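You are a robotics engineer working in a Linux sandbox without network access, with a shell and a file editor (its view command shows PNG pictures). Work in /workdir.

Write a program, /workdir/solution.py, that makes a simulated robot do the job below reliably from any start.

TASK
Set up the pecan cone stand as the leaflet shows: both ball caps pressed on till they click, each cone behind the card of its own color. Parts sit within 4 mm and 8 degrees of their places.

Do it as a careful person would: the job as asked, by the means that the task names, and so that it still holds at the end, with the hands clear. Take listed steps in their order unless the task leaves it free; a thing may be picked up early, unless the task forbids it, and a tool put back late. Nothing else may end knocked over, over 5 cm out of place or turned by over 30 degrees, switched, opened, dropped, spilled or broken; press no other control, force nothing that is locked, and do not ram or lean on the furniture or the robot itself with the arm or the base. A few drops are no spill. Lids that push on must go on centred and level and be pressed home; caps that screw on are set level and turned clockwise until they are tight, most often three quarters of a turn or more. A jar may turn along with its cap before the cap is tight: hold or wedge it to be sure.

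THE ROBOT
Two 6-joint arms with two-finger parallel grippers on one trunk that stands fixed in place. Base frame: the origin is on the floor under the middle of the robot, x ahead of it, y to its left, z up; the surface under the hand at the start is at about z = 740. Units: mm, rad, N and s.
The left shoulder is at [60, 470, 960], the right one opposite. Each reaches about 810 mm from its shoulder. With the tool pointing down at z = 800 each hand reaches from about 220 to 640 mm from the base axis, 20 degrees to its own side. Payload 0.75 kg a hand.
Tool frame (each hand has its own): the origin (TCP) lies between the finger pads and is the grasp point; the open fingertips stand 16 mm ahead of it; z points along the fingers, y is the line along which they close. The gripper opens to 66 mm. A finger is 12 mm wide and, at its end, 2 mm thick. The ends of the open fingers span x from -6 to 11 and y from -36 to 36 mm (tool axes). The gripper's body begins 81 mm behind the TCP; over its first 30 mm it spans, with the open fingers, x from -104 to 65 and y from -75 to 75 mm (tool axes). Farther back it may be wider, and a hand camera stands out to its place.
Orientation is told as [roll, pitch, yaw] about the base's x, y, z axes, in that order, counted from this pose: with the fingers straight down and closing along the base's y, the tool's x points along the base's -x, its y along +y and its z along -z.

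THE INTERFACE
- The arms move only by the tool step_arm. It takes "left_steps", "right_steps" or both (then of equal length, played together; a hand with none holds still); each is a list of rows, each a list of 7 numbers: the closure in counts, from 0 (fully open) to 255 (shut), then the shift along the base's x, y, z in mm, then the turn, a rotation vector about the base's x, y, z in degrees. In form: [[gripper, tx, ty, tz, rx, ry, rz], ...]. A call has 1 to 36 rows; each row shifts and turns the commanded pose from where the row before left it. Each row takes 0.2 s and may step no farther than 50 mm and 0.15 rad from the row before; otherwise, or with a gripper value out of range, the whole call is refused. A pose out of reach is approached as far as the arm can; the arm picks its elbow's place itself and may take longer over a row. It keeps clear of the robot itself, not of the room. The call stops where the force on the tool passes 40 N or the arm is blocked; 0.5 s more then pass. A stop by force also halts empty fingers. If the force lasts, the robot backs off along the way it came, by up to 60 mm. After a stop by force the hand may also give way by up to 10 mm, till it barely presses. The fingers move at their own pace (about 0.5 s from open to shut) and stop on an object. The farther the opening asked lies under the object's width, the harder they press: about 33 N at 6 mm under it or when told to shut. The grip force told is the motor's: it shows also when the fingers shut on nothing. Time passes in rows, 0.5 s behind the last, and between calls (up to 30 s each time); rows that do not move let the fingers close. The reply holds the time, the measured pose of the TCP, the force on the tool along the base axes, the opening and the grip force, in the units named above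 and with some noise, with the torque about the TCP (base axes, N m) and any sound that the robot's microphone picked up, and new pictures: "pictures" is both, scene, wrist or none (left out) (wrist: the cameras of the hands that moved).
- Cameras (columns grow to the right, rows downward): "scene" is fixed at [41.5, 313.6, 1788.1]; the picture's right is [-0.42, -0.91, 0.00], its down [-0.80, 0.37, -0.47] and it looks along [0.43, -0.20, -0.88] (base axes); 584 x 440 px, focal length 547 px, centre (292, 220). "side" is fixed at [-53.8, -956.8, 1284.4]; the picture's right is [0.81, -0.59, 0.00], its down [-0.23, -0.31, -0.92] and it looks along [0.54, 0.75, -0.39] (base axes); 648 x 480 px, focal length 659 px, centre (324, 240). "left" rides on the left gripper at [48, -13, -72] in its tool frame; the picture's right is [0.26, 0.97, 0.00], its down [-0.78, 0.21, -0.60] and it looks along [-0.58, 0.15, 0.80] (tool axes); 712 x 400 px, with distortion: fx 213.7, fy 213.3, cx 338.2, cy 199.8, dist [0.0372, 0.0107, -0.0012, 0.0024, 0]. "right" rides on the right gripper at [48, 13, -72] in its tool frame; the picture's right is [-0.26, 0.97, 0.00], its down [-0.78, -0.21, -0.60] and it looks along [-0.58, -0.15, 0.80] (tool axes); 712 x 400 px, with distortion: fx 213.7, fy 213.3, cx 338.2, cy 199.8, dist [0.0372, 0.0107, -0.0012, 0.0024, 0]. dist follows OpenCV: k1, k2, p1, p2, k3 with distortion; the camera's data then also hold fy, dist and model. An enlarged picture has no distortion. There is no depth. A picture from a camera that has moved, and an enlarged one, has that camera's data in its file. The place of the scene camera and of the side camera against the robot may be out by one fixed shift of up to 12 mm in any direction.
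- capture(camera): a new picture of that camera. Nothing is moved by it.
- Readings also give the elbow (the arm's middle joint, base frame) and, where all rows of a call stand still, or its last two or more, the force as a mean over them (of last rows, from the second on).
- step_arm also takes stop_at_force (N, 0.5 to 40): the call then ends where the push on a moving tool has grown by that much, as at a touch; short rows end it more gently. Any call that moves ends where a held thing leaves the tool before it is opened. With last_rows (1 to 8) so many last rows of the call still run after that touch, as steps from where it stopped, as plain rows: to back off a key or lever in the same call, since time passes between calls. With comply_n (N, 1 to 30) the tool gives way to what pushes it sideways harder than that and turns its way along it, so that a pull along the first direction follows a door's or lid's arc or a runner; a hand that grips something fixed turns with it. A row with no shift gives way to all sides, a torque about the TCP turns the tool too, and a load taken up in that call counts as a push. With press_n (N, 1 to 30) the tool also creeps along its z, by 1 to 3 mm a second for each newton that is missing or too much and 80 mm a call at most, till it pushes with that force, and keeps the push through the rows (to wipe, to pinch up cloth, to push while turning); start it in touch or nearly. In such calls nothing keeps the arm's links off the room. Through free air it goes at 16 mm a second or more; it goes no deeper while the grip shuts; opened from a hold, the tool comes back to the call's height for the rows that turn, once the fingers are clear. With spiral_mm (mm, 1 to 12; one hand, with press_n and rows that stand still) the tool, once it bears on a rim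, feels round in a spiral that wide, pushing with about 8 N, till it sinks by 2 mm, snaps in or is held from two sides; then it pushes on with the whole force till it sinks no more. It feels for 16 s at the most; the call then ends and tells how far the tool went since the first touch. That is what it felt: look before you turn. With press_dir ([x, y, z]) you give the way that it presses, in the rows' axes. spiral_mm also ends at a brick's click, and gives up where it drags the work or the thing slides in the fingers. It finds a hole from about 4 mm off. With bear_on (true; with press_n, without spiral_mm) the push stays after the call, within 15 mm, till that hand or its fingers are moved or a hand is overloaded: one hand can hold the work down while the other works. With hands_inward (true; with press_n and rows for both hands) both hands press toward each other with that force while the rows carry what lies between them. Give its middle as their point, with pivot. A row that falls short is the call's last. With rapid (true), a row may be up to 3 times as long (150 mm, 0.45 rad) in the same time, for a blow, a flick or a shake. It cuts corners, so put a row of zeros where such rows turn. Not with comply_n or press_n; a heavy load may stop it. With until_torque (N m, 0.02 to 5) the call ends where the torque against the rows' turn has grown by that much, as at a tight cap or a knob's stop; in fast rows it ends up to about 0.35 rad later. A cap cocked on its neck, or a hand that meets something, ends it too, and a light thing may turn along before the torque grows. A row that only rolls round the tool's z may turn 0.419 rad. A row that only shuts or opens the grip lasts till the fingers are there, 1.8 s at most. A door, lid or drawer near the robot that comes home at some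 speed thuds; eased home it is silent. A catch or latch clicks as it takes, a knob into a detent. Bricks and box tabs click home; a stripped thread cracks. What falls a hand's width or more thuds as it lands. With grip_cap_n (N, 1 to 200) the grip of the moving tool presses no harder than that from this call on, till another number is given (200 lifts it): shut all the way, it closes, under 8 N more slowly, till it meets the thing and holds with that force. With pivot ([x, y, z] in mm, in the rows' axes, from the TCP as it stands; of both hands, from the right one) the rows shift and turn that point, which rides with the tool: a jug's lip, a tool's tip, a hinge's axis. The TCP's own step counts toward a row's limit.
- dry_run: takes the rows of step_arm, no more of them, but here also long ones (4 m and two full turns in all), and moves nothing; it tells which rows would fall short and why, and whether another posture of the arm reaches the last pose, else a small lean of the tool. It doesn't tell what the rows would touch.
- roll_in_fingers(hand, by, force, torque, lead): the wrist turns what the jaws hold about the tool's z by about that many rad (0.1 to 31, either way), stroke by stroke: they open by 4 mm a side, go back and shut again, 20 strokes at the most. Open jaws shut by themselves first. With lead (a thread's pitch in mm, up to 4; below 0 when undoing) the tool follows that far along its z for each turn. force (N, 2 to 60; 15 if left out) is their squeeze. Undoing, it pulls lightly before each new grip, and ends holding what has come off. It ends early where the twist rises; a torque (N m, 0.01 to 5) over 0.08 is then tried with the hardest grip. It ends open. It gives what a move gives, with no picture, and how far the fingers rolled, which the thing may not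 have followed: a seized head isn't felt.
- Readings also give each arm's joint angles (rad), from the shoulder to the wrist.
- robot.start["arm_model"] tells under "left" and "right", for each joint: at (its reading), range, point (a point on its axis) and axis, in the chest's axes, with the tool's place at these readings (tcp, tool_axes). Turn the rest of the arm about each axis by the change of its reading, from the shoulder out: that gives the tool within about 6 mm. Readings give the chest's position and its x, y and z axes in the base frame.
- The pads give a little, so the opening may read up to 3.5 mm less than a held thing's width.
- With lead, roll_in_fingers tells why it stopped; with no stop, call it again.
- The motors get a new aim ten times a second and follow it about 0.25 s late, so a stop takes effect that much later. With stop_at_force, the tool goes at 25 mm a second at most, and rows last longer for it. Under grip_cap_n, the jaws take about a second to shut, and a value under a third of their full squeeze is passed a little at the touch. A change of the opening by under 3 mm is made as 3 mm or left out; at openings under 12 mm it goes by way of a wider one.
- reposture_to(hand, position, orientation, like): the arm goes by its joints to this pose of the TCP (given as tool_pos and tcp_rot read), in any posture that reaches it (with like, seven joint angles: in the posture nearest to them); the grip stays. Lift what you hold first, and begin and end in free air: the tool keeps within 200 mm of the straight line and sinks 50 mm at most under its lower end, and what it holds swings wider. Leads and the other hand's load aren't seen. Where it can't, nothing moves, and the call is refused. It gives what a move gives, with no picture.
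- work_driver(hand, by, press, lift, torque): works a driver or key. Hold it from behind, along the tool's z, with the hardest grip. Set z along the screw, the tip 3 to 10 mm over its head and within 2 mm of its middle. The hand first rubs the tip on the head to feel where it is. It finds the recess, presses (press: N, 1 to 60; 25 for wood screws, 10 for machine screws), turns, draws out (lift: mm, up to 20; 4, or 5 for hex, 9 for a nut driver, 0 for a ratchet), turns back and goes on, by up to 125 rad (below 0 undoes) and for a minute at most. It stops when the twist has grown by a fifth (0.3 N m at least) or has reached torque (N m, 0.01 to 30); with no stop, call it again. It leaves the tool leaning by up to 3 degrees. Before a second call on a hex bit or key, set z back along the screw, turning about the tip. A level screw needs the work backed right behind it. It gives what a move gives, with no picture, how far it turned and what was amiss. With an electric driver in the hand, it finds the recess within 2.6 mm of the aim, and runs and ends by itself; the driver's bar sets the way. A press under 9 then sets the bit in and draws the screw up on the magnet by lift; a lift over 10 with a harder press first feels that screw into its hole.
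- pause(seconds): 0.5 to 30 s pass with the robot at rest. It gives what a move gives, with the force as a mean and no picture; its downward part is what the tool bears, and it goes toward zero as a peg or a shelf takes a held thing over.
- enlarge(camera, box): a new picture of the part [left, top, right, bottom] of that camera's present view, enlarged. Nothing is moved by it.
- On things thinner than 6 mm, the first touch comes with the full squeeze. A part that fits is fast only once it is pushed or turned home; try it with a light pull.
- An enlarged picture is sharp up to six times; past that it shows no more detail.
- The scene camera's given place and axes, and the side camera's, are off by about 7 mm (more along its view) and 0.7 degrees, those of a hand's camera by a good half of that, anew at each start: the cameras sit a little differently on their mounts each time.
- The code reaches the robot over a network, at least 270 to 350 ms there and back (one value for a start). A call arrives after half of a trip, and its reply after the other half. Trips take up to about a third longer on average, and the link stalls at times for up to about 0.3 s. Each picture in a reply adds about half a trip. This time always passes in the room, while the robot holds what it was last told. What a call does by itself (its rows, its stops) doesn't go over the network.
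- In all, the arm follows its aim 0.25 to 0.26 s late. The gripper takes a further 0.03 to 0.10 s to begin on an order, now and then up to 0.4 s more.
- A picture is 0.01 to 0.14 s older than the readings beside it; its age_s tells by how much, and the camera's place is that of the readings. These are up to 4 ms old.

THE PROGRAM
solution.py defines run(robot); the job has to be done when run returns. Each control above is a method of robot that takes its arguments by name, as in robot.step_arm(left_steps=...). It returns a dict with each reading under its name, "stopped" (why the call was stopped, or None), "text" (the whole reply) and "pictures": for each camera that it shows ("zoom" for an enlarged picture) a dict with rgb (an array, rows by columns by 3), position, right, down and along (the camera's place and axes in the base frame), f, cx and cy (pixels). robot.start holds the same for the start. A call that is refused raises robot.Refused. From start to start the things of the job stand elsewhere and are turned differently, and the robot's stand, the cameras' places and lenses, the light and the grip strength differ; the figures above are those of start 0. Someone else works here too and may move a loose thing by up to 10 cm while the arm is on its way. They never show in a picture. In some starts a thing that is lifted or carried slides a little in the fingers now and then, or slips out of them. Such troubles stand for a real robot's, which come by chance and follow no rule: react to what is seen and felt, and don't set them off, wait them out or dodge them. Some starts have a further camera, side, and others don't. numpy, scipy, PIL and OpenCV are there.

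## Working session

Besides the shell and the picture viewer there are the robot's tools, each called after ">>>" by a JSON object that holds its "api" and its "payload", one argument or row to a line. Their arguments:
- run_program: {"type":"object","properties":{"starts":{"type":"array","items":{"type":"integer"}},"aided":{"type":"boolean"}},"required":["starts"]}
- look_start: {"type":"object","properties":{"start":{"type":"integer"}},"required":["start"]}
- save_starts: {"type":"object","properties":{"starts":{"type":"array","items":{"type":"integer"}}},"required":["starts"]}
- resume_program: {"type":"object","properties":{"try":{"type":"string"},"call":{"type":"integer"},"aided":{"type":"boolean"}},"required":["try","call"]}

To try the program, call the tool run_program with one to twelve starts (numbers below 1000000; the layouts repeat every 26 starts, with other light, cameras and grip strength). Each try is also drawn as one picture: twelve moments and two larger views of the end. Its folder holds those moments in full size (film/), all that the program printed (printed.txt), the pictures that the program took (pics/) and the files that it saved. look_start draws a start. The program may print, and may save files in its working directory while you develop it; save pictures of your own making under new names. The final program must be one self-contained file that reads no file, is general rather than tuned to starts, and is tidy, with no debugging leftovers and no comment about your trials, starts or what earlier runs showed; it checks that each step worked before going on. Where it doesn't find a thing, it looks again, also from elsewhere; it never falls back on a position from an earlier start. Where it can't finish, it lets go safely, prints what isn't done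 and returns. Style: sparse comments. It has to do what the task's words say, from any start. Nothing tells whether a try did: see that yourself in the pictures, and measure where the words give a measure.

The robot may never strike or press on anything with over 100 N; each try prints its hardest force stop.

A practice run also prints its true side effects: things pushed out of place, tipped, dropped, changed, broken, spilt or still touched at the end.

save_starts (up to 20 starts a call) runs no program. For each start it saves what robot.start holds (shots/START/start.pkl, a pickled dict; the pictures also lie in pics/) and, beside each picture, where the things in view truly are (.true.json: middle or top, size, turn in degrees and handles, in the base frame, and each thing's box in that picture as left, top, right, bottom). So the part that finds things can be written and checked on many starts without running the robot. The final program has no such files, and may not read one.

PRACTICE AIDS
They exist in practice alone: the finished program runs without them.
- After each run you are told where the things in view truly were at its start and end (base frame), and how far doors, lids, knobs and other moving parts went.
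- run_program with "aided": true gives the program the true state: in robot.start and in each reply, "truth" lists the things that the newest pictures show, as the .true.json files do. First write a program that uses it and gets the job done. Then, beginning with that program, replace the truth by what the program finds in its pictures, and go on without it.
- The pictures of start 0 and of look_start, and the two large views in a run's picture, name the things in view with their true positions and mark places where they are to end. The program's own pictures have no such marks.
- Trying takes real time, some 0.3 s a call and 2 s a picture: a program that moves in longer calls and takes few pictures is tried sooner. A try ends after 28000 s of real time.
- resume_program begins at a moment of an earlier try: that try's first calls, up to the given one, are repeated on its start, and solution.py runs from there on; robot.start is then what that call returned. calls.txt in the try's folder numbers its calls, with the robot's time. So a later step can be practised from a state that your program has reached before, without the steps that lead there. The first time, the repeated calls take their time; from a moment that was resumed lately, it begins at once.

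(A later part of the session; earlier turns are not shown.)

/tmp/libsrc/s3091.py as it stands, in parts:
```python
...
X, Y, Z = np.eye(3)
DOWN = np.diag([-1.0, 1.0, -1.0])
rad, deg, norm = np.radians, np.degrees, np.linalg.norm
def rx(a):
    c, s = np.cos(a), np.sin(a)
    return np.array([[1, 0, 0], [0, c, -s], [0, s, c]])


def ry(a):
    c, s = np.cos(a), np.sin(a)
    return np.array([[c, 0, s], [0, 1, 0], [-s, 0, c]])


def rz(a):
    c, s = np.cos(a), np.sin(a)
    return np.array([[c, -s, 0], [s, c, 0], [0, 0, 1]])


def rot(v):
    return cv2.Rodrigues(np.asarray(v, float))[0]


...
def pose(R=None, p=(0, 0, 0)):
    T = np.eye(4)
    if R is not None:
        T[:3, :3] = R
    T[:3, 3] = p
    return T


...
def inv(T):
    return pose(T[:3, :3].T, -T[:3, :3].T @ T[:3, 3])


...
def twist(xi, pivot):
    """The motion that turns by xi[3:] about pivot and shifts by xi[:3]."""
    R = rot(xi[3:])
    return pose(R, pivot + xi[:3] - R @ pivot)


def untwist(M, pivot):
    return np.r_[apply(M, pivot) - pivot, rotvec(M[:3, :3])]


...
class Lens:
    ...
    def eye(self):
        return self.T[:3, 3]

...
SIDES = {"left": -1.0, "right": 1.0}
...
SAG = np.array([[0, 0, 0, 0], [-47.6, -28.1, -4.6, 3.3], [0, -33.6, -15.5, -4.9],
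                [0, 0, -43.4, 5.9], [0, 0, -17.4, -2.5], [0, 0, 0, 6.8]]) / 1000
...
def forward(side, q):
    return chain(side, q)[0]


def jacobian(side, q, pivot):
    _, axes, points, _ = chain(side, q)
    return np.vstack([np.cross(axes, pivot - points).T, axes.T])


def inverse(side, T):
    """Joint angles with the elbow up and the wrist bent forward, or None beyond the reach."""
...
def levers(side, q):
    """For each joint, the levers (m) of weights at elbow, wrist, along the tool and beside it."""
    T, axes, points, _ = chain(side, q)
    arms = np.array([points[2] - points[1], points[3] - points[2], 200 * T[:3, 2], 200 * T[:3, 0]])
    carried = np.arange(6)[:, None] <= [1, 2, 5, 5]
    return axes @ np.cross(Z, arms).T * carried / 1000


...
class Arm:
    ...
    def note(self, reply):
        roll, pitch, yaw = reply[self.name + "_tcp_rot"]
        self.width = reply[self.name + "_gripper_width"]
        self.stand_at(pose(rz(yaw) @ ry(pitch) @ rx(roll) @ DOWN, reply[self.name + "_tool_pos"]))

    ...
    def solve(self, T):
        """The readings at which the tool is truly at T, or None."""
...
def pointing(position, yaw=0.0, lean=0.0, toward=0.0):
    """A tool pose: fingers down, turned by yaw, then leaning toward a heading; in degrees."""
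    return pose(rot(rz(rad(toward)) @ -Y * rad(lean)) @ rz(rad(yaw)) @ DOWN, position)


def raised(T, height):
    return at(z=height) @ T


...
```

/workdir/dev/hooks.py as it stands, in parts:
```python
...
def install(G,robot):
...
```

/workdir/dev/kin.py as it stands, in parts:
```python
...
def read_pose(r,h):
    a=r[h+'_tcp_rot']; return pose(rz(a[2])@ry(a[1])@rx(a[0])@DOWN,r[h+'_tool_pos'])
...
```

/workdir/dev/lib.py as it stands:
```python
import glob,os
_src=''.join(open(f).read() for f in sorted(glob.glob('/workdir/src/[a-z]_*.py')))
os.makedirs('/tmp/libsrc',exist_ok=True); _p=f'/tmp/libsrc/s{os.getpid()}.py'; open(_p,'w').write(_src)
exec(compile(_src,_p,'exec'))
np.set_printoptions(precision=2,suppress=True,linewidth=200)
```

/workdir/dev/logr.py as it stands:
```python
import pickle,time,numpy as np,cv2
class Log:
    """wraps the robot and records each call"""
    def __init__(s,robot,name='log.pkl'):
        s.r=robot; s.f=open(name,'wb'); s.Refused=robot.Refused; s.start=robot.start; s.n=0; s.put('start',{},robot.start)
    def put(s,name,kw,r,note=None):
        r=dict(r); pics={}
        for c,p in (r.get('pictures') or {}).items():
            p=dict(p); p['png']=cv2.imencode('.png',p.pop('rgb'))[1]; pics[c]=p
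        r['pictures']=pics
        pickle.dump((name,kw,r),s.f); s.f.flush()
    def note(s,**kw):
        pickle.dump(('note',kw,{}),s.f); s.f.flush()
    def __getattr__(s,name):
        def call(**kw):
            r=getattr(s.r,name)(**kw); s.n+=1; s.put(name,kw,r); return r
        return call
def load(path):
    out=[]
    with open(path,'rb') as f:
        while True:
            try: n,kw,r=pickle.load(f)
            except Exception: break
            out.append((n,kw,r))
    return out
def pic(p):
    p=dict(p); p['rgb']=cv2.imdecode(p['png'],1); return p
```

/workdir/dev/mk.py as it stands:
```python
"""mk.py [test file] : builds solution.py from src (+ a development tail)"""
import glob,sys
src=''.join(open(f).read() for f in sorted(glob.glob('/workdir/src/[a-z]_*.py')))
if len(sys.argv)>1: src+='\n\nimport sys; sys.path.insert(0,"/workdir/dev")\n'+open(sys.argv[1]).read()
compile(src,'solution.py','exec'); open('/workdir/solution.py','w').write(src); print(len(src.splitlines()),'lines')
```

```bash
cd /workdir; cat > dev/t2.py <<'E'
import hooks,time,pickle
from hooks import say
def run(robot):
    robot=hooks.install(globals(),robot); rng=np.random.default_rng(0)
    robot.reposture_to(hand='left',position=[330,400,1050],orientation=[0,0,0])
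    def read(r):
        a=r['right_tcp_rot']; return pose(rz(a[2])@ry(a[1])@rx(a[0])@DOWN,r['right_tool_pos'])
    out=[]
    variant=int(round(abs(robot.start['right_tool_pos'][1])*10))
    for T0 in (pointing((400,-40,945),45,15,50),pointing((470,-330,930),-30,0,15)):
        q=inverse(1,T0); aim=forward(1,q+(levers(1,q)*SAG).sum(1))
        robot.reposture_to(hand='right',position=aim[:3,3].tolist(),orientation=Rotation.from_matrix(aim[:3,:3]@DOWN).as_euler('xyz').tolist())
        def go(Ts,**kw):
            nonlocal aim
            rows=[]
            for T in Ts:
                xi=untwist(T@inv(aim),aim[:3,3]); rows.append([0,*xi[:3].tolist(),*deg(xi[3:]).tolist()]); aim=T
            return read(robot.step_arm(right_steps=rows,**kw))
        tang=rz(q[0])@Y
        for mode in 'ABCD':
            for rep in range(4):
                G=twist(np.r_[rng.normal(size=3)*8,rng.normal(size=3)*.05],T0[:3,3])@T0
                q=inverse(1,G); C=forward(1,q+(levers(1,q)*SAG).sum(1)); errs=[]
                for it in range(5):
                    up=lambda h,xi=np.zeros(6):twist(np.r_[0,0,h,0,0,0]+xi,C[:3,3])@C
                    side=np.r_[tang*5,0,0,rad(1.5)]; roll=np.r_[0,0,0,C[:3,2]*rad(2)]
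                    Ts={'A':[up(15),up(15),up(10),up(6),up(3),C,C],
                        'B':[up(15,side),up(15,side),up(12),up(9),up(6),up(3),C,C],
                        'C':[up(15,roll),up(15,-roll),up(13,roll),up(11),up(8),up(5),up(2.5),C,C],
                        'D':[up(25),up(25),up(12),C,C]}[mode]
                    M=go(Ts); e=untwist(G@inv(M),M[:3,3]); errs.append(e)
                    if it<4: C=twist(e*(1 if it<2 else .6),C[:3,3])@C
                for k in (1,2,3):
                    M=go([raised(C,-3*k+1.5),raised(C,-3*k),raised(C,-3*k)]); errs.append(untwist(raised(G,-3*k)@inv(M),M[:3,3]))
                out.append((mode,q[0],np.array(errs)))
    pickle.dump(out,open('out.pkl','wb'))
E
python3 dev/mk.py dev/t2.py
```

```text
1420 lines
```

>>> {"api": "run_program", "payload": {
  "starts": [0]
}}

```text
start 0: the program crashed; ended at 116 s after 59 calls; force stops 0; side effects: none; picture: runs/014_start0/film.png
truly, at the start (base frame, mm): stand base middle [592.0, 70.0, 748.0], turned -85.0 degrees; end board middle [510.0, -123.0, 812.0], turned -86.0 degrees; cone shelf middle [355.0, 70.0, 745.0], turned -90.0 degrees; sign post middle [558.0, -220.0, 788.0], turned -86.0 degrees; end board middle [513.0, -173.0, 812.0], turned -86.0 degrees; cone shelf middle [441.0, 55.0, 745.0], turned -92.0 degrees; sign post middle [474.0, -225.0, 788.0], turned -86.0 degrees; sign board middle [516.0, -409.0, 762.0], turned -164.0 degrees; red pecan cone middle [455.0, 255.0, 753.0], turned -90.0 degrees; red pecan cone middle [615.0, 331.0, 753.0], turned -90.0 degrees; red flavor card middle [524.0, -286.0, 766.0], turned -86.0 degrees; green pecan cone middle [455.0, 331.0, 753.0], turned -90.0 degrees; green pecan cone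 middle [615.0, 407.0, 753.0], turned -90.0 degrees; green flavor card middle [572.0, -283.0, 766.0], turned -86.0 degrees; blue pecan cone middle [455.0, 407.0, 753.0], turned -90.0 degrees; blue pecan cone middle [615.0, 255.0, 753.0], turned -90.0 degrees
truly, at the end (base frame, mm): stand base middle [592.0, 70.0, 748.0], turned -85.0 degrees; end board middle [510.0, -123.0, 812.0], turned -86.0 degrees; cone shelf middle [355.0, 70.0, 745.0], turned -90.0 degrees; sign post middle [558.0, -220.0, 788.0], turned -86.0 degrees; end board middle [513.0, -173.0, 812.0], turned -86.0 degrees; cone shelf middle [441.0, 55.0, 745.0], turned -92.0 degrees; sign post middle [474.0, -225.0, 788.0], turned -86.0 degrees; sign board middle [516.0, -409.0, 762.0], turned -164.0 degrees; red pecan cone middle [455.0, 255.0, 753.0], turned -90.0 degrees; red pecan cone middle [615.0, 331.0, 753.0], turned -90.0 degrees; red flavor card middle [524.0, -286.0, 766.0], turned -86.0 degrees; green pecan cone middle [455.0, 331.0, 753.0], turned -90.0 degrees; green pecan cone middle [615.0, 407.0, 753.0], turned -90.0 degrees; green flavor card middle [572.0, -283.0, 766.0], turned -86.0 degrees; blue pecan cone middle [455.0, 407.0, 753.0], turned -90.0 degrees; blue pecan cone middle [615.0, 255.0, 753.0], turned -90.0 degrees
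Traceback (most recent call last):
  File "solution.py", line 1415, in run
    M=go(Ts); e=untwist(G@inv(M),M[:3,3]); errs.append(e)
  File "solution.py", line 1402, in go
    return read(robot.step_arm(right_steps=rows,**kw))
                ~~~~~~~~~~~~~~^^^^^^^^^^^^^^^^^^^^^^^
  File "/workdir/dev/logr.py", line 16, in call
    r=getattr(s.r,name)(**kw); s.n+=1; s.put(name,kw,r); return r
Refused: row 1 steps farther than a row can; nothing moved
```

```bash
cd /workdir; python3 - <<'E'
s=open('dev/t2.py').read()
s=s.replace("rows.append([0,*xi[:3].tolist(),*deg(xi[3:]).tolist()]); aim=T","n=int(max(norm(xi[:3])/45,norm(xi[3:])/.14))+1; rows+=[[0,*(xi[:3]/n).tolist(),*deg(xi[3:]/n).tolist()]]*n; aim=T")
open('dev/t2.py','w').write(s)
E
python3 dev/mk.py dev/t2.py
```

```text
1420 lines
```

>>> {"api": "run_program", "payload": {
  "starts": [0]
}}

```text
start 0: the program ran to its end; ended at 513 s after 259 calls; force stops 0; side effects: none; picture: runs/015_start0/film.png
truly, at the start (base frame, mm): stand base middle [592.0, 70.0, 748.0], turned -85.0 degrees; end board middle [510.0, -123.0, 812.0], turned -86.0 degrees; cone shelf middle [355.0, 70.0, 745.0], turned -90.0 degrees; sign post middle [558.0, -220.0, 788.0], turned -86.0 degrees; end board middle [513.0, -173.0, 812.0], turned -86.0 degrees; cone shelf middle [441.0, 55.0, 745.0], turned -92.0 degrees; sign post middle [474.0, -225.0, 788.0], turned -86.0 degrees; sign board middle [516.0, -409.0, 762.0], turned -164.0 degrees; red pecan cone middle [455.0, 255.0, 753.0], turned -90.0 degrees; red pecan cone middle [615.0, 331.0, 753.0], turned -90.0 degrees; red flavor card middle [524.0, -286.0, 766.0], turned -86.0 degrees; green pecan cone middle [455.0, 331.0, 753.0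], turned -90.0 degrees; green pecan cone middle [615.0, 407.0, 753.0], turned -90.0 degrees; green flavor card middle [572.0, -283.0, 766.0], turned -86.0 degrees; blue pecan cone middle [455.0, 407.0, 753.0], turned -90.0 degrees; blue pecan cone middle [615.0, 255.0, 753.0], turned -90.0 degrees
truly, at the end (base frame, mm): stand base middle [592.0, 70.0, 748.0], turned -85.0 degrees; end board middle [510.0, -123.0, 812.0], turned -86.0 degrees; cone shelf middle [355.0, 70.0, 745.0], turned -90.0 degrees; sign post middle [558.0, -220.0, 788.0], turned -86.0 degrees; end board middle [513.0, -173.0, 812.0], turned -86.0 degrees; cone shelf middle [441.0, 55.0, 745.0], turned -92.0 degrees; sign post middle [474.0, -225.0, 788.0], turned -86.0 degrees; sign board middle [516.0, -409.0, 762.0], turned -164.0 degrees; red pecan cone middle [455.0, 255.0, 753.0], turned -90.0 degrees; red pecan cone middle [615.0, 331.0, 753.0], turned -90.0 degrees; red flavor card middle [524.0, -286.0, 766.0], turned -86.0 degrees; green pecan cone middle [455.0, 331.0, 753.0], turned -90.0 degrees; green pecan cone middle [615.0, 407.0, 753.0], turned -90.0 degrees; green flavor card middle [572.0, -283.0, 766.0], turned -86.0 degrees; blue pecan cone middle [455.0, 407.0, 753.0], turned -90.0 degrees; blue pecan cone middle [615.0, 255.0, 753.0], turned -90.0 degrees
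```

```bash
cd /workdir; cat > /tmp/k5.py <<'E'
import sys,pickle,glob; sys.path.insert(0,'dev')
from lib import *
out=pickle.load(open(sorted(glob.glob('runs/*_start0/out.pkl'))[-1],'rb'))
s=lambda v,f='%5.1f':' '.join(f%x for x in v)
for m,h,E in out:
    R=rz(h); P=E[:,:3]@R; W=E[:,3:]@R*1e3
    print(m,'rad',s(P[:,0]),'| tan',s(P[:,1]),'| z',s(P[:,2],'%4.1f'),'| rot',s(norm(W,axis=1),'%2.0f'))
E
python3 /tmp/k5.py
```

```text
A rad  -1.0  -1.5   0.4   1.4   0.2   0.2  -0.5  -0.5 | tan   0.0   0.5  -0.5  -0.4   0.4   0.4   0.2   0.5 | z  2.4 -2.3 -0.5  1.7 -2.9 -3.4 -5.8 -6.7 | rot  7  6  4  3  5  7 11 12
A rad  -1.5   0.6   0.2  -1.2   0.1   0.8  -0.2   0.7 | tan   0.6   0.3  -0.6  -1.2  -1.1  -1.2  -1.2  -1.0 | z -10.5  0.8  1.9 -0.4  2.0  1.6 -0.6  0.7 | rot 20  6  5  3  7  7  4  7
A rad  -1.8   1.0  -0.2  -0.7   0.3  -0.2  -0.2   0.3 | tan  -0.4   0.9   0.4  -1.0  -0.9  -0.9  -0.8  -0.9 | z -1.6  2.9 -1.6 -2.5 -3.0 -5.0 -6.0 -6.5 | rot  7 11  7 10  5  6  8  8
A rad  -1.6   0.9  -1.3   0.5  -0.3  -0.6  -0.3  -0.6 | tan   0.9   0.4  -0.0  -0.5  -0.1  -0.2  -0.2  -0.2 | z -9.7 -0.6  0.4  2.4  2.5 -0.0 -0.0 -0.8 | rot 18  1  3  8  3  2  2  2
B rad  -1.4  -0.0   0.8  -0.0   0.3   1.3   0.7   0.5 | tan  -1.2  -0.2   0.4  -0.6  -0.3  -0.3  -0.1  -0.0 | z -10.2  0.1  1.1  1.4  3.0  3.5  1.0 -0.2 | rot 15  5  4  3  2  2  3  5
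B rad  -1.6   0.4  -0.2  -0.0   0.6   0.8   1.1   0.7 | tan  -1.0  -0.3   0.5   1.2  -0.4  -0.3  -0.3  -0.1 | z -1.5  1.5 -1.7 -0.1 -0.3 -1.3 -1.5 -4.2 | rot  2  4  2  4  5  6  7  9
B rad  -0.8   0.4   0.6  -0.1  -0.3  -0.4  -0.8  -0.8 | tan  -1.8   0.5   0.1  -0.7   0.7   0.8   0.9   1.1 | z -0.8  0.4 -0.0 -1.7 -1.2 -2.7 -3.9 -5.7 | rot  5  2  2  3  8 11 15 17
B rad  -0.6   0.4   0.1   0.7  -0.3  -0.3   0.3  -0.0 | tan  -1.0   0.8  -1.6  -1.2   0.3   0.6   0.3   0.6 | z -9.2 -1.3  2.5  3.6  1.6  1.0  0.7  0.1 | rot 18  5  2  6  2  2  2  4
C rad  -0.8   0.6   0.1   0.2   0.5  -0.3   0.4  -0.5 | tan  -0.6  -0.2  -0.1  -0.0  -0.1  -0.1   0.0  -0.1 | z -7.5 -0.7 -1.9  1.9  1.5 -0.3  0.2 -2.2 | rot 10  7  1  2  6  3  3  4
C rad   0.1  -0.4  -0.1  -0.1   0.4  -0.7   0.1   0.6 | tan   1.0  -0.5  -1.2  -0.9  -0.2  -0.3  -0.3  -0.3 | z  1.6  0.4 -2.7 -0.6 -3.3 -5.7 -5.5 -6.3 | rot  6  3  4  7  7 10 10 10
C rad   0.3  -0.2  -0.2   0.0  -0.2   0.1  -0.2   0.1 | tan  -0.2  -0.2  -0.0  -0.8  -0.3  -0.3   0.1  -0.1 | z -9.0 -1.6  2.1  0.9  0.6  0.4 -1.0  0.0 | rot 15  1  3  5  4  5  5  5
C rad  -0.3   0.5  -0.1  -0.4   0.8   0.2   0.8   0.4 | tan   1.0   0.3  -0.4  -0.7  -0.9  -0.8  -0.8  -0.8 | z -7.0 -2.4  0.3  2.5  7.5  4.9  5.6  3.9 | rot 13  8  6  5  9  7  7  4
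D rad   0.1  -0.3   0.0  -0.6   0.4   0.7   1.3   0.7 | tan   0.6   0.3  -0.4  -0.9  -0.7  -0.4  -0.4  -0.5 | z -0.3  2.1  1.2 -0.8  1.0  0.2 -0.4 -2.4 | rot  7  2  5  7  7  7  6  8
D rad   0.4   0.6  -0.4  -1.1   0.1   0.0   0.0  -0.9 | tan  -1.5  -0.2   0.4   0.2  -0.1  -0.2   0.0  -0.0 | z -11.0  0.8  0.6  0.5  2.7  2.0  0.6 -0.7 | rot 19  4  5  2  3  3  2  2
D rad  -0.1  -0.7   1.3   1.4  -1.2  -1.5  -1.2  -1.6 | tan   1.1   1.1  -0.1  -0.5  -0.9  -1.0  -1.3  -1.3 | z -3.0 -2.1  1.3  1.2 -4.0 -5.5 -5.9 -6.1 | rot  3  7  2  3  8 12 12 14
D rad  -0.2  -0.4  -0.5   0.8  -0.4  -1.3  -0.1  -0.1 | tan   0.4   0.1  -0.4   0.2   0.1   0.0   0.0   0.0 | z -10.2 -0.3  0.9  3.6  2.0 -0.2  0.4  0.0 | rot 21  7  5  8  3  3  3  3
A rad  -2.1  -0.3   1.4   0.4  -0.8  -0.8  -1.4  -1.0 | tan   0.9   0.3  -0.6  -0.3   0.6   0.2   0.2   0.3 | z -6.5 -0.3  0.8 -0.5 -0.0 -0.7 -1.2 -1.2 | rot 13  5  6  4  8  8  9  9
A rad  -2.5   0.4   0.9  -0.0  -0.1  -0.2  -0.2   0.1 | tan  -0.9   0.1   0.1   0.2   0.3   0.1   0.2   0.1 | z -3.6  0.3  0.7 -1.0 -0.9 -2.7 -3.6 -3.5 | rot 10  3  3  3  3  4  7  7
A rad  -1.4  -1.3  -0.2   1.5  -0.5  -0.5  -0.4  -0.7 | tan   1.9  -0.5  -0.4  -0.5  -0.4  -0.4  -0.4  -0.3 | z -3.9 -2.9  0.0  2.1 -0.8 -1.7 -1.3 -1.6 | rot  9  6  3  5  3  4  2  2
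A rad  -2.8   0.7   0.2   0.2   0.5   0.3   0.3   0.1 | tan  -0.1  -0.5  -0.1   0.2   0.2   0.2   0.4   0.4 | z -7.1 -0.6  0.4  0.6  0.9  2.0  0.9  0.5 | rot 14  3  3  6  6  6  6  6
B rad  -2.5   0.0  -0.2   0.0   1.2   0.7   0.4   0.4 | tan  -1.0   0.6  -0.7  -0.3  -0.1   0.4   0.3   0.3 | z -5.1 -2.9  0.2  1.3  1.2  0.3 -1.1 -0.5 | rot 15  2  4  2  6  6  5  6
B rad  -2.1   0.1  -0.4  -0.5   0.5   0.8   1.0   0.8 | tan  -0.6  -0.2   0.5  -1.1   0.3  -0.0   0.3   0.2 | z -2.1 -1.9 -0.5 -2.4 -0.9 -1.7 -0.1  0.6 | rot  4  7  9  7  7  6  6  6
B rad  -1.3  -0.4  -0.3  -0.4   0.2   0.1  -0.0  -0.3 | tan  -0.3  -1.1   0.3  -0.1   1.3   1.2   1.3   1.3 | z -7.0 -0.3  0.8  1.2  1.6 -0.4 -1.4 -1.9 | rot 17  4  6  3  4  2  4  4
B rad  -2.3   0.3  -0.4  -0.4   0.7   0.7   0.6   0.9 | tan  -0.4  -0.9   0.4   0.2  -0.4   0.1   0.1   0.1 | z -3.5  0.3 -0.7 -0.8  0.1 -1.6 -2.0 -2.3 | rot  6  2  5  4  2  2  4  6
C rad  -3.2   0.6   0.2  -0.4   1.0   0.5   0.9   0.1 | tan  -1.1  -0.3   0.2   0.2   0.7   0.6   0.7   0.7 | z -7.3  0.2 -0.5  1.3  2.0 -0.1  0.3 -0.5 | rot 18  1  7  4  7  4  5  6
C rad  -2.3  -0.1   0.7  -1.0   0.8   0.0   0.4  -0.3 | tan   0.6   0.6  -0.1  -0.7  -0.1  -0.5  -0.2  -0.6 | z -3.3 -0.4 -0.3 -2.4 -1.3 -2.0 -2.0 -1.7 | rot  6  2  6 11  2  2  2  4
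C rad  -3.0   0.9   0.4  -0.2  -0.4  -0.3  -0.4  -0.2 | tan  -1.0  -0.4   0.8   0.9   1.0   0.8   0.7   0.9 | z -8.2  1.4  1.0  0.6 -0.5 -1.4 -1.6 -2.1 | rot 18  3  3  5  2  2  1  2
C rad  -1.6  -0.6  -0.5  -0.2  -0.2   0.1   0.9   0.7 | tan  -0.2  -0.3  -0.4  -0.2   0.2   0.5   0.4   0.3 | z -2.6 -0.2 -0.3 -1.5 -0.5 -1.7 -2.0 -3.2 | rot  3  3  6  3  4  6  7  7
D rad  -1.7   0.9  -1.1  -0.6  -0.6  -1.3  -0.9   0.0 | tan   1.0   0.2  -0.1  -0.3  -0.5  -0.3  -0.4  -0.5 | z -8.0  0.1  1.3  1.8  0.1 -1.3 -2.0 -1.9 | rot 16  3  3  3  6  3  3  3
D rad  -2.9  -0.0   0.5  -0.2   1.3   0.3   0.1  -0.1 | tan   0.3  -0.4  -0.4  -0.3  -0.0   0.2   0.2   0.1 | z -6.7 -0.4 -0.8  0.5  0.2  0.7  0.7  0.3 | rot 16  5  2  2  4  4  4  4
D rad  -2.3   0.4  -0.1   0.4   0.8  -0.4  -0.5  -0.6 | tan   0.8  -0.2  -0.8   0.3   0.2  -0.1  -0.4  -0.5 | z -5.2 -2.2  0.4  1.3  0.2 -0.6 -1.1 -1.2 | rot 11  5  4  4  4  2  4  2
D rad  -2.3  -1.0   0.6   0.9   1.1   0.8   0.7  -0.2 | tan   0.5  -0.6  -0.3  -0.5  -0.4  -0.3  -0.4  -0.5 | z -5.8 -1.7  0.9 -0.4  0.1 -1.2 -0.5  0.1 | rot 14  4  4  3  3  3  3  1
```

```bash
cd /workdir; cat > /tmp/k6.py <<'E'
import sys,pickle,glob; sys.path.insert(0,'dev')
from lib import *; from logr import load,pic; import kin
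def seq(path,hand='right'):
    side=SIDES[hand]; out=[]; T=None
    for n,kw,r in load(path):
        if n=='reposture_to' and kw['hand']==hand:
            a=kw['orientation']; T=pose(rz(a[2])@ry(a[1])@rx(a[0])@DOWN,kw['position']); Ts=[T]
        elif n=='step_arm' and hand+'_steps' in kw and T is not None:
            Ts=[]
            for x in kw[hand+'_steps']: T=pose(rot(rad(x[4:]))@T[:3,:3],T[:3,3]+x[1:4]); Ts.append(T)
        else: continue
        q=inverse(side,kin.read_pose(r,hand)); A=np.array([inverse(side,t) for t in Ts])
        out.append((n,A,q+(levers(side,q)*SAG).sum(1),jacobian(side,A[-1],Ts[-1][:3,3])))
    return out
if __name__=='__main__':
    D={k:seq(glob.glob(f'runs/{k}_start0/log.pkl')[0]) for k in ('011','013','015')}
    pickle.dump(D,open('/tmp/seqs.pkl','wb'))
    for k,S in D.items():
        Q=np.array([s[2] for s in S])
        res=[]
        for f in np.arange(0,14.1,.5)*1e-3:
            q=Q[0].copy(); P=[]
            for i,(n,A,m,J) in enumerate(S):
                for a in A: q=np.clip(q,a-f,a+f)
                P.append(q.copy())
            E=(Q-P)[3:]; res.append(E.std(0)*1e3)
        res=np.array(res); print(k,'f',res.argmin(0)*.5,'sd',res.min(0),'raw',res[0])
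E
python3 /tmp/k6.py
cat > /tmp/k7.py <<'E'
import pickle,numpy as np
np.set_printoptions(precision=2,suppress=True,linewidth=200)
D=pickle.load(open('/tmp/seqs.pkl','rb'))
def sim(S,lam,w,tp,tr,ticks,g=1):
    x=S[0][1][-1].copy(); prev=x.copy(); X=[]
    for n,A,m,J in S:
        Jw=J*np.r_[[1e-3]*3,[w]*3][:,None]; G=g*np.linalg.solve(Jw.T@Jw+lam*np.eye(6),Jw.T@Jw); xs=[]
        for a in A:
            for t in range(1,ticks+1):
                c=prev+(a-prev)*t/ticks
                for it in range(60):
                    e=J@(c-x)
                    if e[:3]@e[:3]<tp*tp and e[3:]@e[3:]<tr*tr: break
                    x=x+G@(c-x)
                xs.append(x)
            prev=a
        X.append(np.array(xs))
    return X
def score(S,X):
    Q=np.array([s[2] for s in S]); F=np.arange(0,12.1,1)[:,None]*1e-3; q=np.tile(Q[0],(len(F),1)); P=[]
    for xs in X:
        for a in xs: q=np.clip(q,a-F,a+F)
        P.append(q)
    E=(Q[:,None]-np.array(P))[3:]; sd=E.std(0)*1e3
    return sd.min(0),sd.argmin(0)
rng=np.random.default_rng(0); out=[]
for i in range(500):
    p=(10**rng.uniform(-4,-.7),rng.choice([.1,.15,.2,.25,.3,.4,.5,1]),rng.choice([.5,1,1.5,2,3]),rng.choice([.005,.00873,.01,.015,.02]),rng.choice([1,2]),rng.choice([1,1,.7,.5]))
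    r={k:score(S,sim(S,*p)) for k,S in D.items() if k!='011'}
    out.append((sum((v[0]/[1,2,2,2,2,2]).sum() for v in r.values()),p,r))
out.sort(key=lambda o:o[0])
for o in out[:8]: print(round(o[0],2),np.array(o[1])*[1e3,1,1,1e3,1,1],*[f'{v[0]} {v[1]}' for v in o[2].values()])
E
python3 /tmp/k7.py
```

```text
011 f [ 2.5 14.   3.   0.5  8.5  3. ] sd [1.35 1.97 1.8  1.01 1.56 2.  ] raw [1.71 2.87 3.25 1.01 1.93 2.83]
013 f [ 2.  10.5  6.5  1.5  3.   2.5] sd [1.69 1.95 2.73 3.48 3.5  4.59] raw [2.59 7.54 6.38 3.76 4.45 5.11]
015 f [ 1.5 12.5  1.5  1.5  2.5  3. ] sd [1.3  2.88 5.38 1.99 3.92 3.15] raw [1.91 6.05 5.38 2.22 3.93 3.46]
19.83 [0.27 0.25 0.5  5.   2.   1.  ] [1.7  1.93 2.69 3.45 3.46 4.56] [ 2 10  6  1  3  2] [1.38 2.92 5.43 2.   3.93 3.14] [ 2 12  0  2  3  3]
19.85 [0.3 0.3 1.5 5.  2.  1. ] [1.69 1.93 2.69 3.46 3.46 4.56] [ 2 10  6  1  3  2] [1.38 2.92 5.44 2.   3.94 3.14] [ 2 12  0  2  3  3]
19.86 [0.11 0.15 0.5  8.73 1.   1.  ] [1.72 1.94 2.66 3.42 3.44 4.58] [ 2 10  6  1  3  2] [1.37 2.95 5.46 1.99 3.95 3.14] [ 2 12  0  2  4  3]
19.86 [0.14 0.25 0.5  5.   2.   1.  ] [1.7  1.94 2.72 3.48 3.48 4.57] [ 2 10  6  1  3  2] [1.38 2.9  5.41 2.01 3.92 3.14] [ 2 12  0  2  3  3]
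19.86 [0.26 1.   1.5  5.   1.   1.  ] [1.7  1.91 2.68 3.49 3.47 4.57] [ 2 10  6  2  3  2] [1.38 2.92 5.44 2.01 3.93 3.15] [ 2 12  0  2  3  3]
19.87 [0.11 0.4  1.   5.   1.   1.  ] [1.7  1.93 2.72 3.49 3.48 4.57] [ 2 10  6  1  3  2] [1.38 2.9  5.41 2.01 3.92 3.15] [ 2 12  0  2  3  3]
19.87 [ 0.18  0.4   0.5  15.    2.    1.  ] [1.7  1.93 2.72 3.49 3.48 4.58] [ 2 10  6  2  3  2] [1.38 2.89 5.4  2.01 3.92 3.15] [ 2 12  0  2  3  3]
19.88 [0.17 0.4  0.5  5.   2.   1.  ] [1.7  1.94 2.72 3.49 3.48 4.58] [ 2 10  6  2  3  2] [1.38 2.89 5.4  2.01 3.92 3.15] [ 2 12  0  2  3  3]
```

```bash
cd /workdir; cat > /tmp/k8.py <<'E'
import sys; sys.path.insert(0,'dev')
from lib import *; from logr import load
import pickle
D=pickle.load(open('/tmp/seqs.pkl','rb'))['015']; L=[r for n,kw,r in load('runs/015_start0/log.pkl') if n=='step_arm']
s=lambda v,f='%6.1f':' '.join(f%x for x in v)
for k in list(range(1,34))+list(range(97,130)):
    n,A,m,J=D[k]; l=L[k-1]
    tau=(J[:3].T@np.array(l['right_contact_force'])/1000+J[3:].T@np.array(l['right_moment']))
    print((k-1)%8,'dcmd',s((A[-1]-D[k-1][1][-1])*1e3,'%5.0f'),'| lag',s((A[-1]-m)*1e3),'| F',s(l['right_contact_force'],'%4.1f'),'M',s(l['right_moment'],'%5.2f'),'| tau',s(tau,'%5.2f'))
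E
python3 /tmp/k8.py
```

```text
0 dcmd     2   -18    17   -15   -20   -14 | lag    0.1   -9.4    8.7   -0.4   -5.6   -3.4 | F  6.9  9.4  1.3 M -0.21  0.10  0.03 | tau  0.28 -0.44 -2.97 -0.00 -2.07 -0.05
1 dcmd     0    -9     8    -0    -5    -3 | lag    0.3  -10.1   16.7    1.8   -8.3   -0.8 | F  5.6  6.8  2.1 M -0.12  0.17 -0.01 | tau -0.09 -0.90 -2.61  0.01 -1.60  0.02
2 dcmd     0    -1     9     2    -3     3 | lag    0.7   -7.2   12.9   -2.0   -5.4    3.4 | F  6.3  7.8  1.7 M -0.23  0.07  0.01 | tau -0.04 -0.67 -2.75 -0.13 -1.78 -0.04
3 dcmd     0     2    -2    -2     2     2 | lag    0.9   -4.5    2.0   -4.0    1.9    4.7 | F  6.2  7.5  0.7 M -0.19  0.06  0.01 | tau -0.09 -0.16 -2.36 -0.13 -1.70 -0.04
4 dcmd     0     3    -8    -2     5     2 | lag    1.5   -1.7    9.0   -3.0   -5.1    0.0 | F  3.8  4.2  1.4 M -0.13  0.17 -0.04 | tau -0.24 -0.53 -1.62 -0.02 -0.95  0.05
5 dcmd     0     2     7    -0    -9     0 | lag    1.1   -0.1    7.6   -1.1   -3.5   -2.2 | F  4.1  4.7  2.4 M -0.14  0.17 -0.04 | tau -0.20 -1.09 -2.12 -0.02 -1.11  0.05
6 dcmd     0     2     7    -0    -9     0 | lag    1.4    2.1   11.1   -3.3   -3.9    0.2 | F  2.8  3.8  1.8 M -0.13  0.17 -0.01 | tau  0.09 -0.79 -1.57  0.07 -0.80  0.02
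7 dcmd     0     2     7    -0    -9     0 | lag    2.0    4.0   10.6   -3.6   -3.3    2.0 | F  2.1  3.0  2.2 M -0.12  0.17 -0.06 | tau  0.06 -1.02 -1.47  0.09 -0.63  0.07
0 dcmd    14    93  -157   -52   118    33 | lag    1.2   14.5    7.2   -0.4   -1.8    5.5 | F  0.8  0.4  3.0 M -0.13  0.20  0.04 | tau -0.17 -1.47 -1.00 -0.04 -0.09 -0.03
1 dcmd     1    14     8    -0    -2     6 | lag    1.6   13.3    7.1   -0.2   -4.6    0.8 | F -0.5 -0.7  2.7 M -0.05  0.14  0.00 | tau -0.03 -1.38 -0.61  0.04  0.16  0.01
2 dcmd     0    -1    -0     0    -3    -5 | lag   -0.9    9.9    7.2    3.9   -5.7   -3.6 | F  3.1  3.1  3.9 M -0.13  0.20  0.01 | tau -0.26 -2.04 -2.13 -0.10 -0.80 -0.01
3 dcmd    -1    -2    -0     2    -1    -3 | lag   -1.7    7.9   14.5    0.9   -7.5   -1.3 | F  0.4  1.4  3.2 M -0.18  0.11  0.02 | tau  0.34 -1.61 -1.21  0.03 -0.21 -0.04
4 dcmd    -1    -2     4    -1    -1     0 | lag   -2.3    4.7   13.7   -0.3   -9.5    1.4 | F  2.0  3.6  3.2 M -0.20  0.13 -0.03 | tau  0.36 -1.62 -1.82  0.04 -0.71  0.01
5 dcmd     0     2     7    -0    -9     1 | lag   -2.6    7.3   10.5   -0.2   -9.0    1.1 | F -0.4 -0.1  2.5 M -0.14  0.09 -0.03 | tau  0.11 -1.23 -0.62  0.00  0.11  0.01
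6 dcmd     0     2     7    -0    -9     1 | lag   -2.4    8.4   15.3   -0.7   -9.7    1.6 | F  1.7  2.4  2.3 M -0.17  0.12 -0.01 | tau  0.09 -1.15 -1.28 -0.03 -0.47 -0.01
7 dcmd     0     2     7    -0    -9     1 | lag   -1.7    9.9    8.5   -1.6   -6.3    4.3 | F  1.1  2.1  3.0 M -0.18  0.12 -0.05 | tau  0.21 -1.53 -1.38  0.02 -0.38  0.03
0 dcmd    31  -117   160     3   -73    56 | lag   -0.0   -4.1   12.3   -2.4   -6.9    7.9 | F  3.8  6.3  2.1 M -0.18  0.10  0.01 | tau  0.41 -1.01 -2.37  0.03 -1.32 -0.03
1 dcmd     0    -4    12    -3    -7     8 | lag    0.3   -7.2    8.0    1.6   -6.0   -2.1 | F  6.6  8.1  1.2 M -0.15  0.19  0.00 | tau -0.22 -0.55 -2.83 -0.10 -1.83  0.00
2 dcmd     0    -3    -5     5     1   -10 | lag   -0.5   -3.4    6.0    6.7   -3.0   -6.5 | F  5.0  6.9  1.5 M -0.16  0.15  0.00 | tau  0.07 -0.68 -2.45 -0.02 -1.50 -0.01
3 dcmd    -0     2    -1     3     2    -2 | lag   -1.0   -1.2    8.1    1.3   -2.7    3.7 | F  4.3  6.3  2.4 M -0.19  0.07 -0.04 | tau  0.14 -1.18 -2.56 -0.07 -1.40  0.01
4 dcmd    -0     2     1    -2     1     5 | lag   -1.2    1.6   10.4   -1.0   -9.1    5.4 | F  3.7  6.2  2.1 M -0.22  0.07  0.00 | tau  0.41 -1.00 -2.33 -0.01 -1.28 -0.03
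5 dcmd     0     2     6    -0    -9     1 | lag   -0.7    3.4   13.8   -2.3  -11.1    4.7 | F  0.6  3.3  2.2 M -0.22  0.16  0.00 | tau  0.81 -0.96 -1.27  0.22 -0.44 -0.02
6 dcmd     0     2     6    -0    -9     1 | lag   -0.7    5.2   14.0   -2.0  -11.0    4.7 | F  2.8  3.4  3.7 M -0.14  0.13 -0.01 | tau -0.12 -1.88 -2.23 -0.09 -0.85  0.00
7 dcmd     0     2     6    -0    -9     1 | lag   -0.9    7.5   11.8   -1.9  -11.2    4.5 | F -0.1 -0.2  2.1 M -0.15  0.13  0.00 | tau -0.02 -0.93 -0.47 -0.01  0.13 -0.01
0 dcmd   -49     8   -62    89   -38  -110 | lag    1.7   12.9    7.2   -0.1   -1.7    1.0 | F  0.8  1.4  2.7 M -0.16  0.10  0.01 | tau  0.14 -1.33 -1.18  0.03 -0.30 -0.01
1 dcmd     2    13     8    -0    -2     1 | lag    2.2   16.7    2.9    0.5   -0.9   -0.1 | F  1.4  0.1  3.3 M -0.16  0.12  0.03 | tau -0.55 -1.65 -1.23 -0.18 -0.20 -0.03
2 dcmd     0     4    -5     1     1    -1 | lag    1.6   11.9    9.7    2.2   -2.5   -4.7 | F  1.3  1.2  3.2 M -0.18  0.13  0.03 | tau -0.13 -1.59 -1.37 -0.05 -0.32 -0.03
3 dcmd    -0    -3     4     1    -1    -3 | lag    1.5    9.5    7.7   -0.4   -4.9    0.9 | F  1.7  2.6  3.2 M -0.21  0.07  0.01 | tau  0.15 -1.62 -1.71 -0.02 -0.59 -0.03
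4 dcmd    -0    -3     0    -1    -2     2 | lag    0.8    6.3    7.9    2.2   -2.1   -0.9 | F  2.6  3.1  3.7 M -0.11  0.15  0.01 | tau -0.07 -1.93 -2.16  0.04 -0.83  0.01
5 dcmd     0     2     7     0    -9    -0 | lag    1.2    9.7    9.8    0.2   -3.2    0.7 | F  1.4  1.0  3.1 M -0.17  0.11  0.01 | tau -0.26 -1.55 -1.33 -0.09 -0.32 -0.01
6 dcmd    -0     2     6     0    -9    -0 | lag    1.3   10.9    7.8    0.2   -2.4    0.8 | F  0.4  0.7  3.3 M -0.19  0.16 -0.03 | tau  0.03 -1.61 -1.15  0.04 -0.13  0.03
7 dcmd    -0     2     6     0    -9    -0 | lag    1.2   10.2   11.7    0.2   -5.6    0.6 | F  0.4  0.4  2.8 M -0.15  0.13 -0.01 | tau -0.05 -1.38 -0.96  0.01 -0.10  0.02
0 dcmd     8    37  -121   -73   166    31 | lag   -1.7   11.0   13.5   -1.4  -10.1    3.8 | F  0.3  0.9  3.7 M -0.13  0.19 -0.04 | tau  0.14 -1.84 -1.29  0.09 -0.15  0.05
0 dcmd   -13  -129   147     2   -88   -17 | lag    0.0   -3.7    8.1    2.8  -10.2   -2.0 | F  7.0  8.3  1.7 M -0.15  0.17 -0.02 | tau -0.11 -0.57 -2.73 -0.07 -1.96  0.02
1 dcmd    -0    -4     8     3   -10    -2 | lag    0.2   -7.2    7.3    4.0   -7.4   -4.0 | F  7.3 10.5  1.3 M -0.18  0.10  0.00 | tau  0.55 -0.35 -3.04  0.07 -2.33 -0.02
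2 dcmd     0    -3    -1     1     3    -2 | lag   -0.8   -8.3    5.4    4.9   -5.8   -0.2 | F  8.1  9.7  1.3 M -0.22  0.09  0.01 | tau -0.07 -0.30 -2.97 -0.17 -2.27 -0.04
3 dcmd    -1    -1    -1     0     1     2 | lag   -1.8   -8.3    9.4    4.0   -7.4    4.3 | F  7.6  9.8  2.7 M -0.18  0.07 -0.01 | tau  0.16 -1.11 -3.45 -0.09 -2.35 -0.02
4 dcmd    -1    -0     2    -0    -1     4 | lag   -0.1   -5.4    0.1   -2.9    0.4    6.3 | F  7.3  8.7  1.6 M -0.21  0.10  0.02 | tau -0.06 -0.48 -2.80 -0.15 -2.04 -0.05
5 dcmd    -0     1     8    -0    -9     1 | lag    0.5   -4.4    1.1   -3.2   -1.5    7.1 | F  7.3  9.0  1.5 M -0.15  0.15  0.02 | tau  0.05 -0.47 -2.86 -0.04 -2.10 -0.02
6 dcmd    -0     1     8    -0    -9     1 | lag    0.3   -2.1   -0.9   -2.6   -2.0    4.9 | F  7.9  8.5  1.2 M -0.17  0.12  0.00 | tau -0.40 -0.34 -2.79 -0.22 -2.08 -0.01
7 dcmd    -0     1     8    -0    -9     1 | lag   -0.0   -0.8    2.9   -2.1   -3.2    3.5 | F  6.4  7.5  2.0 M -0.18  0.17  0.00 | tau -0.11 -0.79 -2.67 -0.09 -1.75 -0.01
0 dcmd    36    48   -62    -6     7   138 | lag   -1.9   20.8   -2.0   -2.8   -0.6    2.9 | F  1.1  2.0  3.4 M -0.12  0.17 -0.02 | tau  0.17 -1.72 -1.50  0.08 -0.42  0.02
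1 dcmd    -2    21    -2    -3    -1     3 | lag   -2.1   20.0   -2.6   -2.8   -2.9    0.4 | F  0.4  1.2  3.0 M -0.15  0.18 -0.01 | tau  0.22 -1.48 -1.09  0.09 -0.16  0.01
2 dcmd    -0    -1    -1     0    -2    -2 | lag   -2.8   19.2   -3.7    1.7    0.5    0.7 | F  1.4  2.1  2.9 M -0.15  0.19 -0.01 | tau  0.09 -1.43 -1.35  0.04 -0.40  0.01
3 dcmd    -0    -0    -1     3     2     0 | lag   -2.3   16.6   -0.2    0.4    1.4    1.4 | F  1.0  2.2  4.2 M -0.21  0.07 -0.01 | tau  0.30 -2.18 -1.79 -0.03 -0.46 -0.02
4 dcmd     0    -2     2     0     1     0 | lag   -2.3   14.6   -4.7   -0.4    4.3    1.8 | F  2.9  4.1  2.8 M -0.20  0.18 -0.01 | tau  0.10 -1.35 -1.85 -0.00 -0.84 -0.00
5 dcmd     0     1     8    -0    -9     1 | lag   -2.6   14.7   -2.5   -0.3    2.0    1.7 | F  2.6  2.8  3.1 M -0.16  0.11 -0.03 | tau -0.23 -1.60 -1.76 -0.13 -0.69  0.01
6 dcmd     0     2     7    -0    -9     1 | lag   -2.3   17.4   -3.1   -0.0    2.9    2.9 | F  1.2  1.9  3.0 M -0.16  0.12 -0.04 | tau  0.08 -1.52 -1.36 -0.01 -0.38  0.03
7 dcmd     0     2     7    -0    -9     1 | lag   -1.7   14.6    6.2   -2.2   -3.2    3.7 | F -0.6  0.4  3.5 M -0.18  0.13 -0.02 | tau  0.39 -1.75 -0.99  0.09  0.05  0.00
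0 dcmd   -26  -142   189    98  -154  -192 | lag    1.6    2.5    5.7    1.3   -7.1   -1.9 | F  4.1  4.3  0.7 M -0.23  0.10  0.04 | tau -0.33 -0.12 -1.44 -0.16 -0.91 -0.05
1 dcmd     2     2     6     1    -7    -2 | lag    3.2    5.2    6.9    2.7   -4.8   -3.6 | F  3.4  3.9  3.1 M -0.22  0.09 -0.02 | tau -0.22 -1.47 -2.17 -0.09 -0.96  0.00
2 dcmd     2     3     1     1     2    -2 | lag    3.6    8.0   -2.3    0.6    0.7   -1.8 | F  3.8  3.9  3.0 M -0.23  0.08  0.00 | tau -0.38 -1.42 -2.19 -0.16 -0.99 -0.02
3 dcmd     0     2    -6    -1     3     1 | lag    3.3   10.5   -8.7   -1.3    4.1    1.0 | F  4.9  5.8  2.4 M -0.19  0.07  0.00 | tau -0.24 -1.13 -2.54 -0.10 -1.39 -0.02
4 dcmd    -0     2    -6    -2     3     2 | lag    2.0   13.1    0.5   -1.0    1.0   -1.0 | F  2.6  2.6  2.9 M -0.17  0.16 -0.02 | tau -0.30 -1.36 -1.71 -0.04 -0.65  0.03
5 dcmd     0     2     7     0    -9    -0 | lag    1.6   15.2    1.2   -0.6    2.2   -1.5 | F  2.2  1.7  3.3 M -0.15  0.15  0.00 | tau -0.40 -1.61 -1.65 -0.08 -0.52  0.01
6 dcmd     0     2     7     0    -9    -0 | lag    1.1   16.5    0.3   -0.4    1.7   -2.1 | F  1.7  1.9  4.0 M -0.17  0.14  0.00 | tau -0.12 -1.99 -1.87 -0.00 -0.54  0.01
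7 dcmd     0     2     6     0    -9    -0 | lag    1.0   16.5    0.5   -0.3    3.5   -2.2 | F  0.5  0.6  3.1 M -0.16  0.13 -0.01 | tau -0.03 -1.50 -1.12  0.02 -0.16  0.02
0 dcmd     7   104  -212   -42   211    55 | lag    1.2   20.2   -3.9   -1.6    4.3    4.1 | F  2.4  1.0  3.7 M -0.09  0.18  0.00 | tau -0.73 -1.90 -1.62 -0.17 -0.44  0.02
1 dcmd     1    20    -4    -2     4     4 | lag    0.9   18.1    0.8   -0.4    1.2   -3.4 | F  1.1  1.4  3.0 M -0.13  0.19  0.03 | tau  0.02 -1.48 -1.23  0.05 -0.27 -0.02
2 dcmd    -0    -2     4     1    -3    -8 | lag    0.6   12.2    8.5   -1.4   -5.1   -2.3 | F  1.2  1.3  3.2 M -0.19  0.07 -0.02 | tau -0.11 -1.62 -1.32 -0.10 -0.30  0.00
3 dcmd    -0    -4     5    -1    -4     1 | lag    0.8    9.9    2.2   -0.1   -2.4   -3.1 | F  1.3  2.7  2.5 M -0.11  0.18 -0.02 | tau  0.32 -1.24 -1.35  0.18 -0.49  0.03
4 dcmd     0    -3    -2     1     0    -0 | lag   -0.0    7.7    4.0    2.4   -0.6   -4.8 | F  2.3  2.0  2.9 M -0.09  0.14  0.02 | tau -0.32 -1.50 -1.54 -0.07 -0.56 -0.01
5 dcmd     0     2     7    -0    -9     0 | lag   -0.2    7.6   11.1    2.6   -4.7   -4.9 | F  1.5  2.6  3.0 M -0.16  0.20  0.00 | tau  0.21 -1.47 -1.48  0.12 -0.47  0.01
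6 dcmd     0     2     7    -0    -9     0 | lag   -0.2   10.2    4.9    2.5   -3.1   -4.9 | F  2.1  3.2  2.6 M -0.15  0.20 -0.02 | tau  0.13 -1.28 -1.56  0.11 -0.62  0.03
7 dcmd     0     2     7    -0    -9     0 | lag   -0.2   11.7    3.2    2.7   -1.0   -5.1 | F  1.8  1.6  3.0 M -0.13  0.15 -0.02 | tau -0.28 -1.53 -1.40 -0.05 -0.41  0.03
0 dcmd  -595  -282   436    13    64   767 | lag    1.0  -14.4   10.0    2.8    1.5    3.7 | F  2.1  0.0  3.4 M -0.01  0.24 -0.02 | tau -0.32 -1.29 -1.33 -0.06 -0.18  0.02
```

```bash
cd /workdir; cat > dev/t2.py <<'E'
import hooks,time
from hooks import say
def run(robot):
    robot=hooks.install(globals(),robot); rng=np.random.default_rng(0)
    T0=pointing((480,-380,940),30,20,15); T=T0.copy()
    def rep(tag,T):
        r=robot.reposture_to(hand='right',position=T[:3,3].tolist(),orientation=Rotation.from_matrix(T[:3,:3]@DOWN).as_euler('xyz').tolist()); robot.note(tag=tag,aim=T); return r
    def go(tag,rows,**kw):
        nonlocal T
        r=robot.step_arm(right_steps=[[0,*map(float,x)] for x in rows],**kw)
        for x in rows: T=pose(rot(rad(x[3:]))@T[:3,:3],T[:3,3]+x[:3])
        robot.note(tag=tag,aim=T); return r
    O=np.zeros(6)
    def draw(p,a):
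        G=twist(np.r_[rng.normal(size=3)*p,rng.normal(size=3)*a],T0[:3,3])@T0; xi=untwist(G@inv(T),T[:3,3]); return G,np.r_[xi[:3],deg(xi[3:])]
    for tag,kw in (('comply',dict(comply_n=30)),('torque',dict(until_torque=5))):
        T=T0.copy(); rep('pre',T)
        try:
            for i in range(14): r=go(tag+'y',[np.array([0,.5,0,0,0,0]),O],**kw)
            print(r['text'][:300])
            for i in range(14): go(tag+'p',[np.array([0,0,0,0,.15,0]),O],**kw)
            for i in range(16): go(tag,[draw(3,.012)[1],O,O],**kw)
        except robot.Refused as e: print(e)
E
python3 dev/mk.py dev/t2.py
```

```text
1407 lines
```

>>> {"api": "run_program", "payload": {
  "starts": [0]
}}

```text
start 0: the program ran to its end; ended at 118 s after 90 calls; force stops 0; side effects: none; picture: runs/016_start0/film.png
truly, at the start (base frame, mm): stand base middle [592.0, 70.0, 748.0], turned -85.0 degrees; end board middle [510.0, -123.0, 812.0], turned -86.0 degrees; cone shelf middle [355.0, 70.0, 745.0], turned -90.0 degrees; sign post middle [558.0, -220.0, 788.0], turned -86.0 degrees; end board middle [513.0, -173.0, 812.0], turned -86.0 degrees; cone shelf middle [441.0, 55.0, 745.0], turned -92.0 degrees; sign post middle [474.0, -225.0, 788.0], turned -86.0 degrees; sign board middle [516.0, -409.0, 762.0], turned -164.0 degrees; red pecan cone middle [455.0, 255.0, 753.0], turned -90.0 degrees; red pecan cone middle [615.0, 331.0, 753.0], turned -90.0 degrees; red flavor card middle [524.0, -286.0, 766.0], turned -86.0 degrees; green pecan cone middle [455.0, 331.0, 753.0], turned -90.0 degrees; green pecan cone middle [615.0, 407.0, 753.0], turned -90.0 degrees; green flavor card middle [572.0, -283.0, 766.0], turned -86.0 degrees; blue pecan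 cone middle [455.0, 407.0, 753.0], turned -90.0 degrees; blue pecan cone middle [615.0, 255.0, 753.0], turned -90.0 degrees
truly, at the end (base frame, mm): stand base middle [592.0, 70.0, 748.0], turned -85.0 degrees; end board middle [510.0, -123.0, 812.0], turned -86.0 degrees; cone shelf middle [355.0, 70.0, 745.0], turned -90.0 degrees; sign post middle [558.0, -220.0, 788.0], turned -86.0 degrees; end board middle [513.0, -173.0, 812.0], turned -86.0 degrees; cone shelf middle [441.0, 55.0, 745.0], turned -92.0 degrees; sign post middle [474.0, -225.0, 788.0], turned -86.0 degrees; sign board middle [516.0, -409.0, 762.0], turned -164.0 degrees; red pecan cone middle [455.0, 255.0, 753.0], turned -90.0 degrees; red pecan cone middle [615.0, 331.0, 753.0], turned -90.0 degrees; red flavor card middle [524.0, -286.0, 766.0], turned -86.0 degrees; green pecan cone middle [455.0, 331.0, 753.0], turned -90.0 degrees; green pecan cone middle [615.0, 407.0, 753.0], turned -90.0 degrees; green flavor card middle [572.0, -283.0, 766.0], turned -86.0 degrees; blue pecan cone middle [455.0, 407.0, 753.0], turned -90.0 degrees; blue pecan cone middle [615.0, 255.0, 753.0], turned -90.0 degrees
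time_s: 19.2
left_tool_pos: [379.2, 173.9, 982.3]
left_tcp_rot: [0.011, 0.012, -0.002]
left_contact_force: [-0.5, 0.0, -0.3]
left_moment: [0.0, -0.07, 0.0]
left_gripper_width: 65.9
left_grip_force: 0.1
left_joint angles: [0.747, 0.29, 0.0, 1.443, 0.002, 1.426, 0.744]
left_elbow: [165.0, 373.1, 1229.
time_s: 77.7
left_tool_pos: [379.4, 174.1, 982.1]
left_tcp_rot: [0.011, 0.014, -0.001]
left_contact_force: [-0.8, -0.7, -0.1]
left_moment: [0.01, -0.01, 0.01]
left_gripper_width: 65.9
left_grip_force: 0.1
left_joint angles: [0.745, 0.29, 0.0, 1.443, 0.002, 1.428, 0.744]
left_elbow: [165.0, 373.1, 12
```

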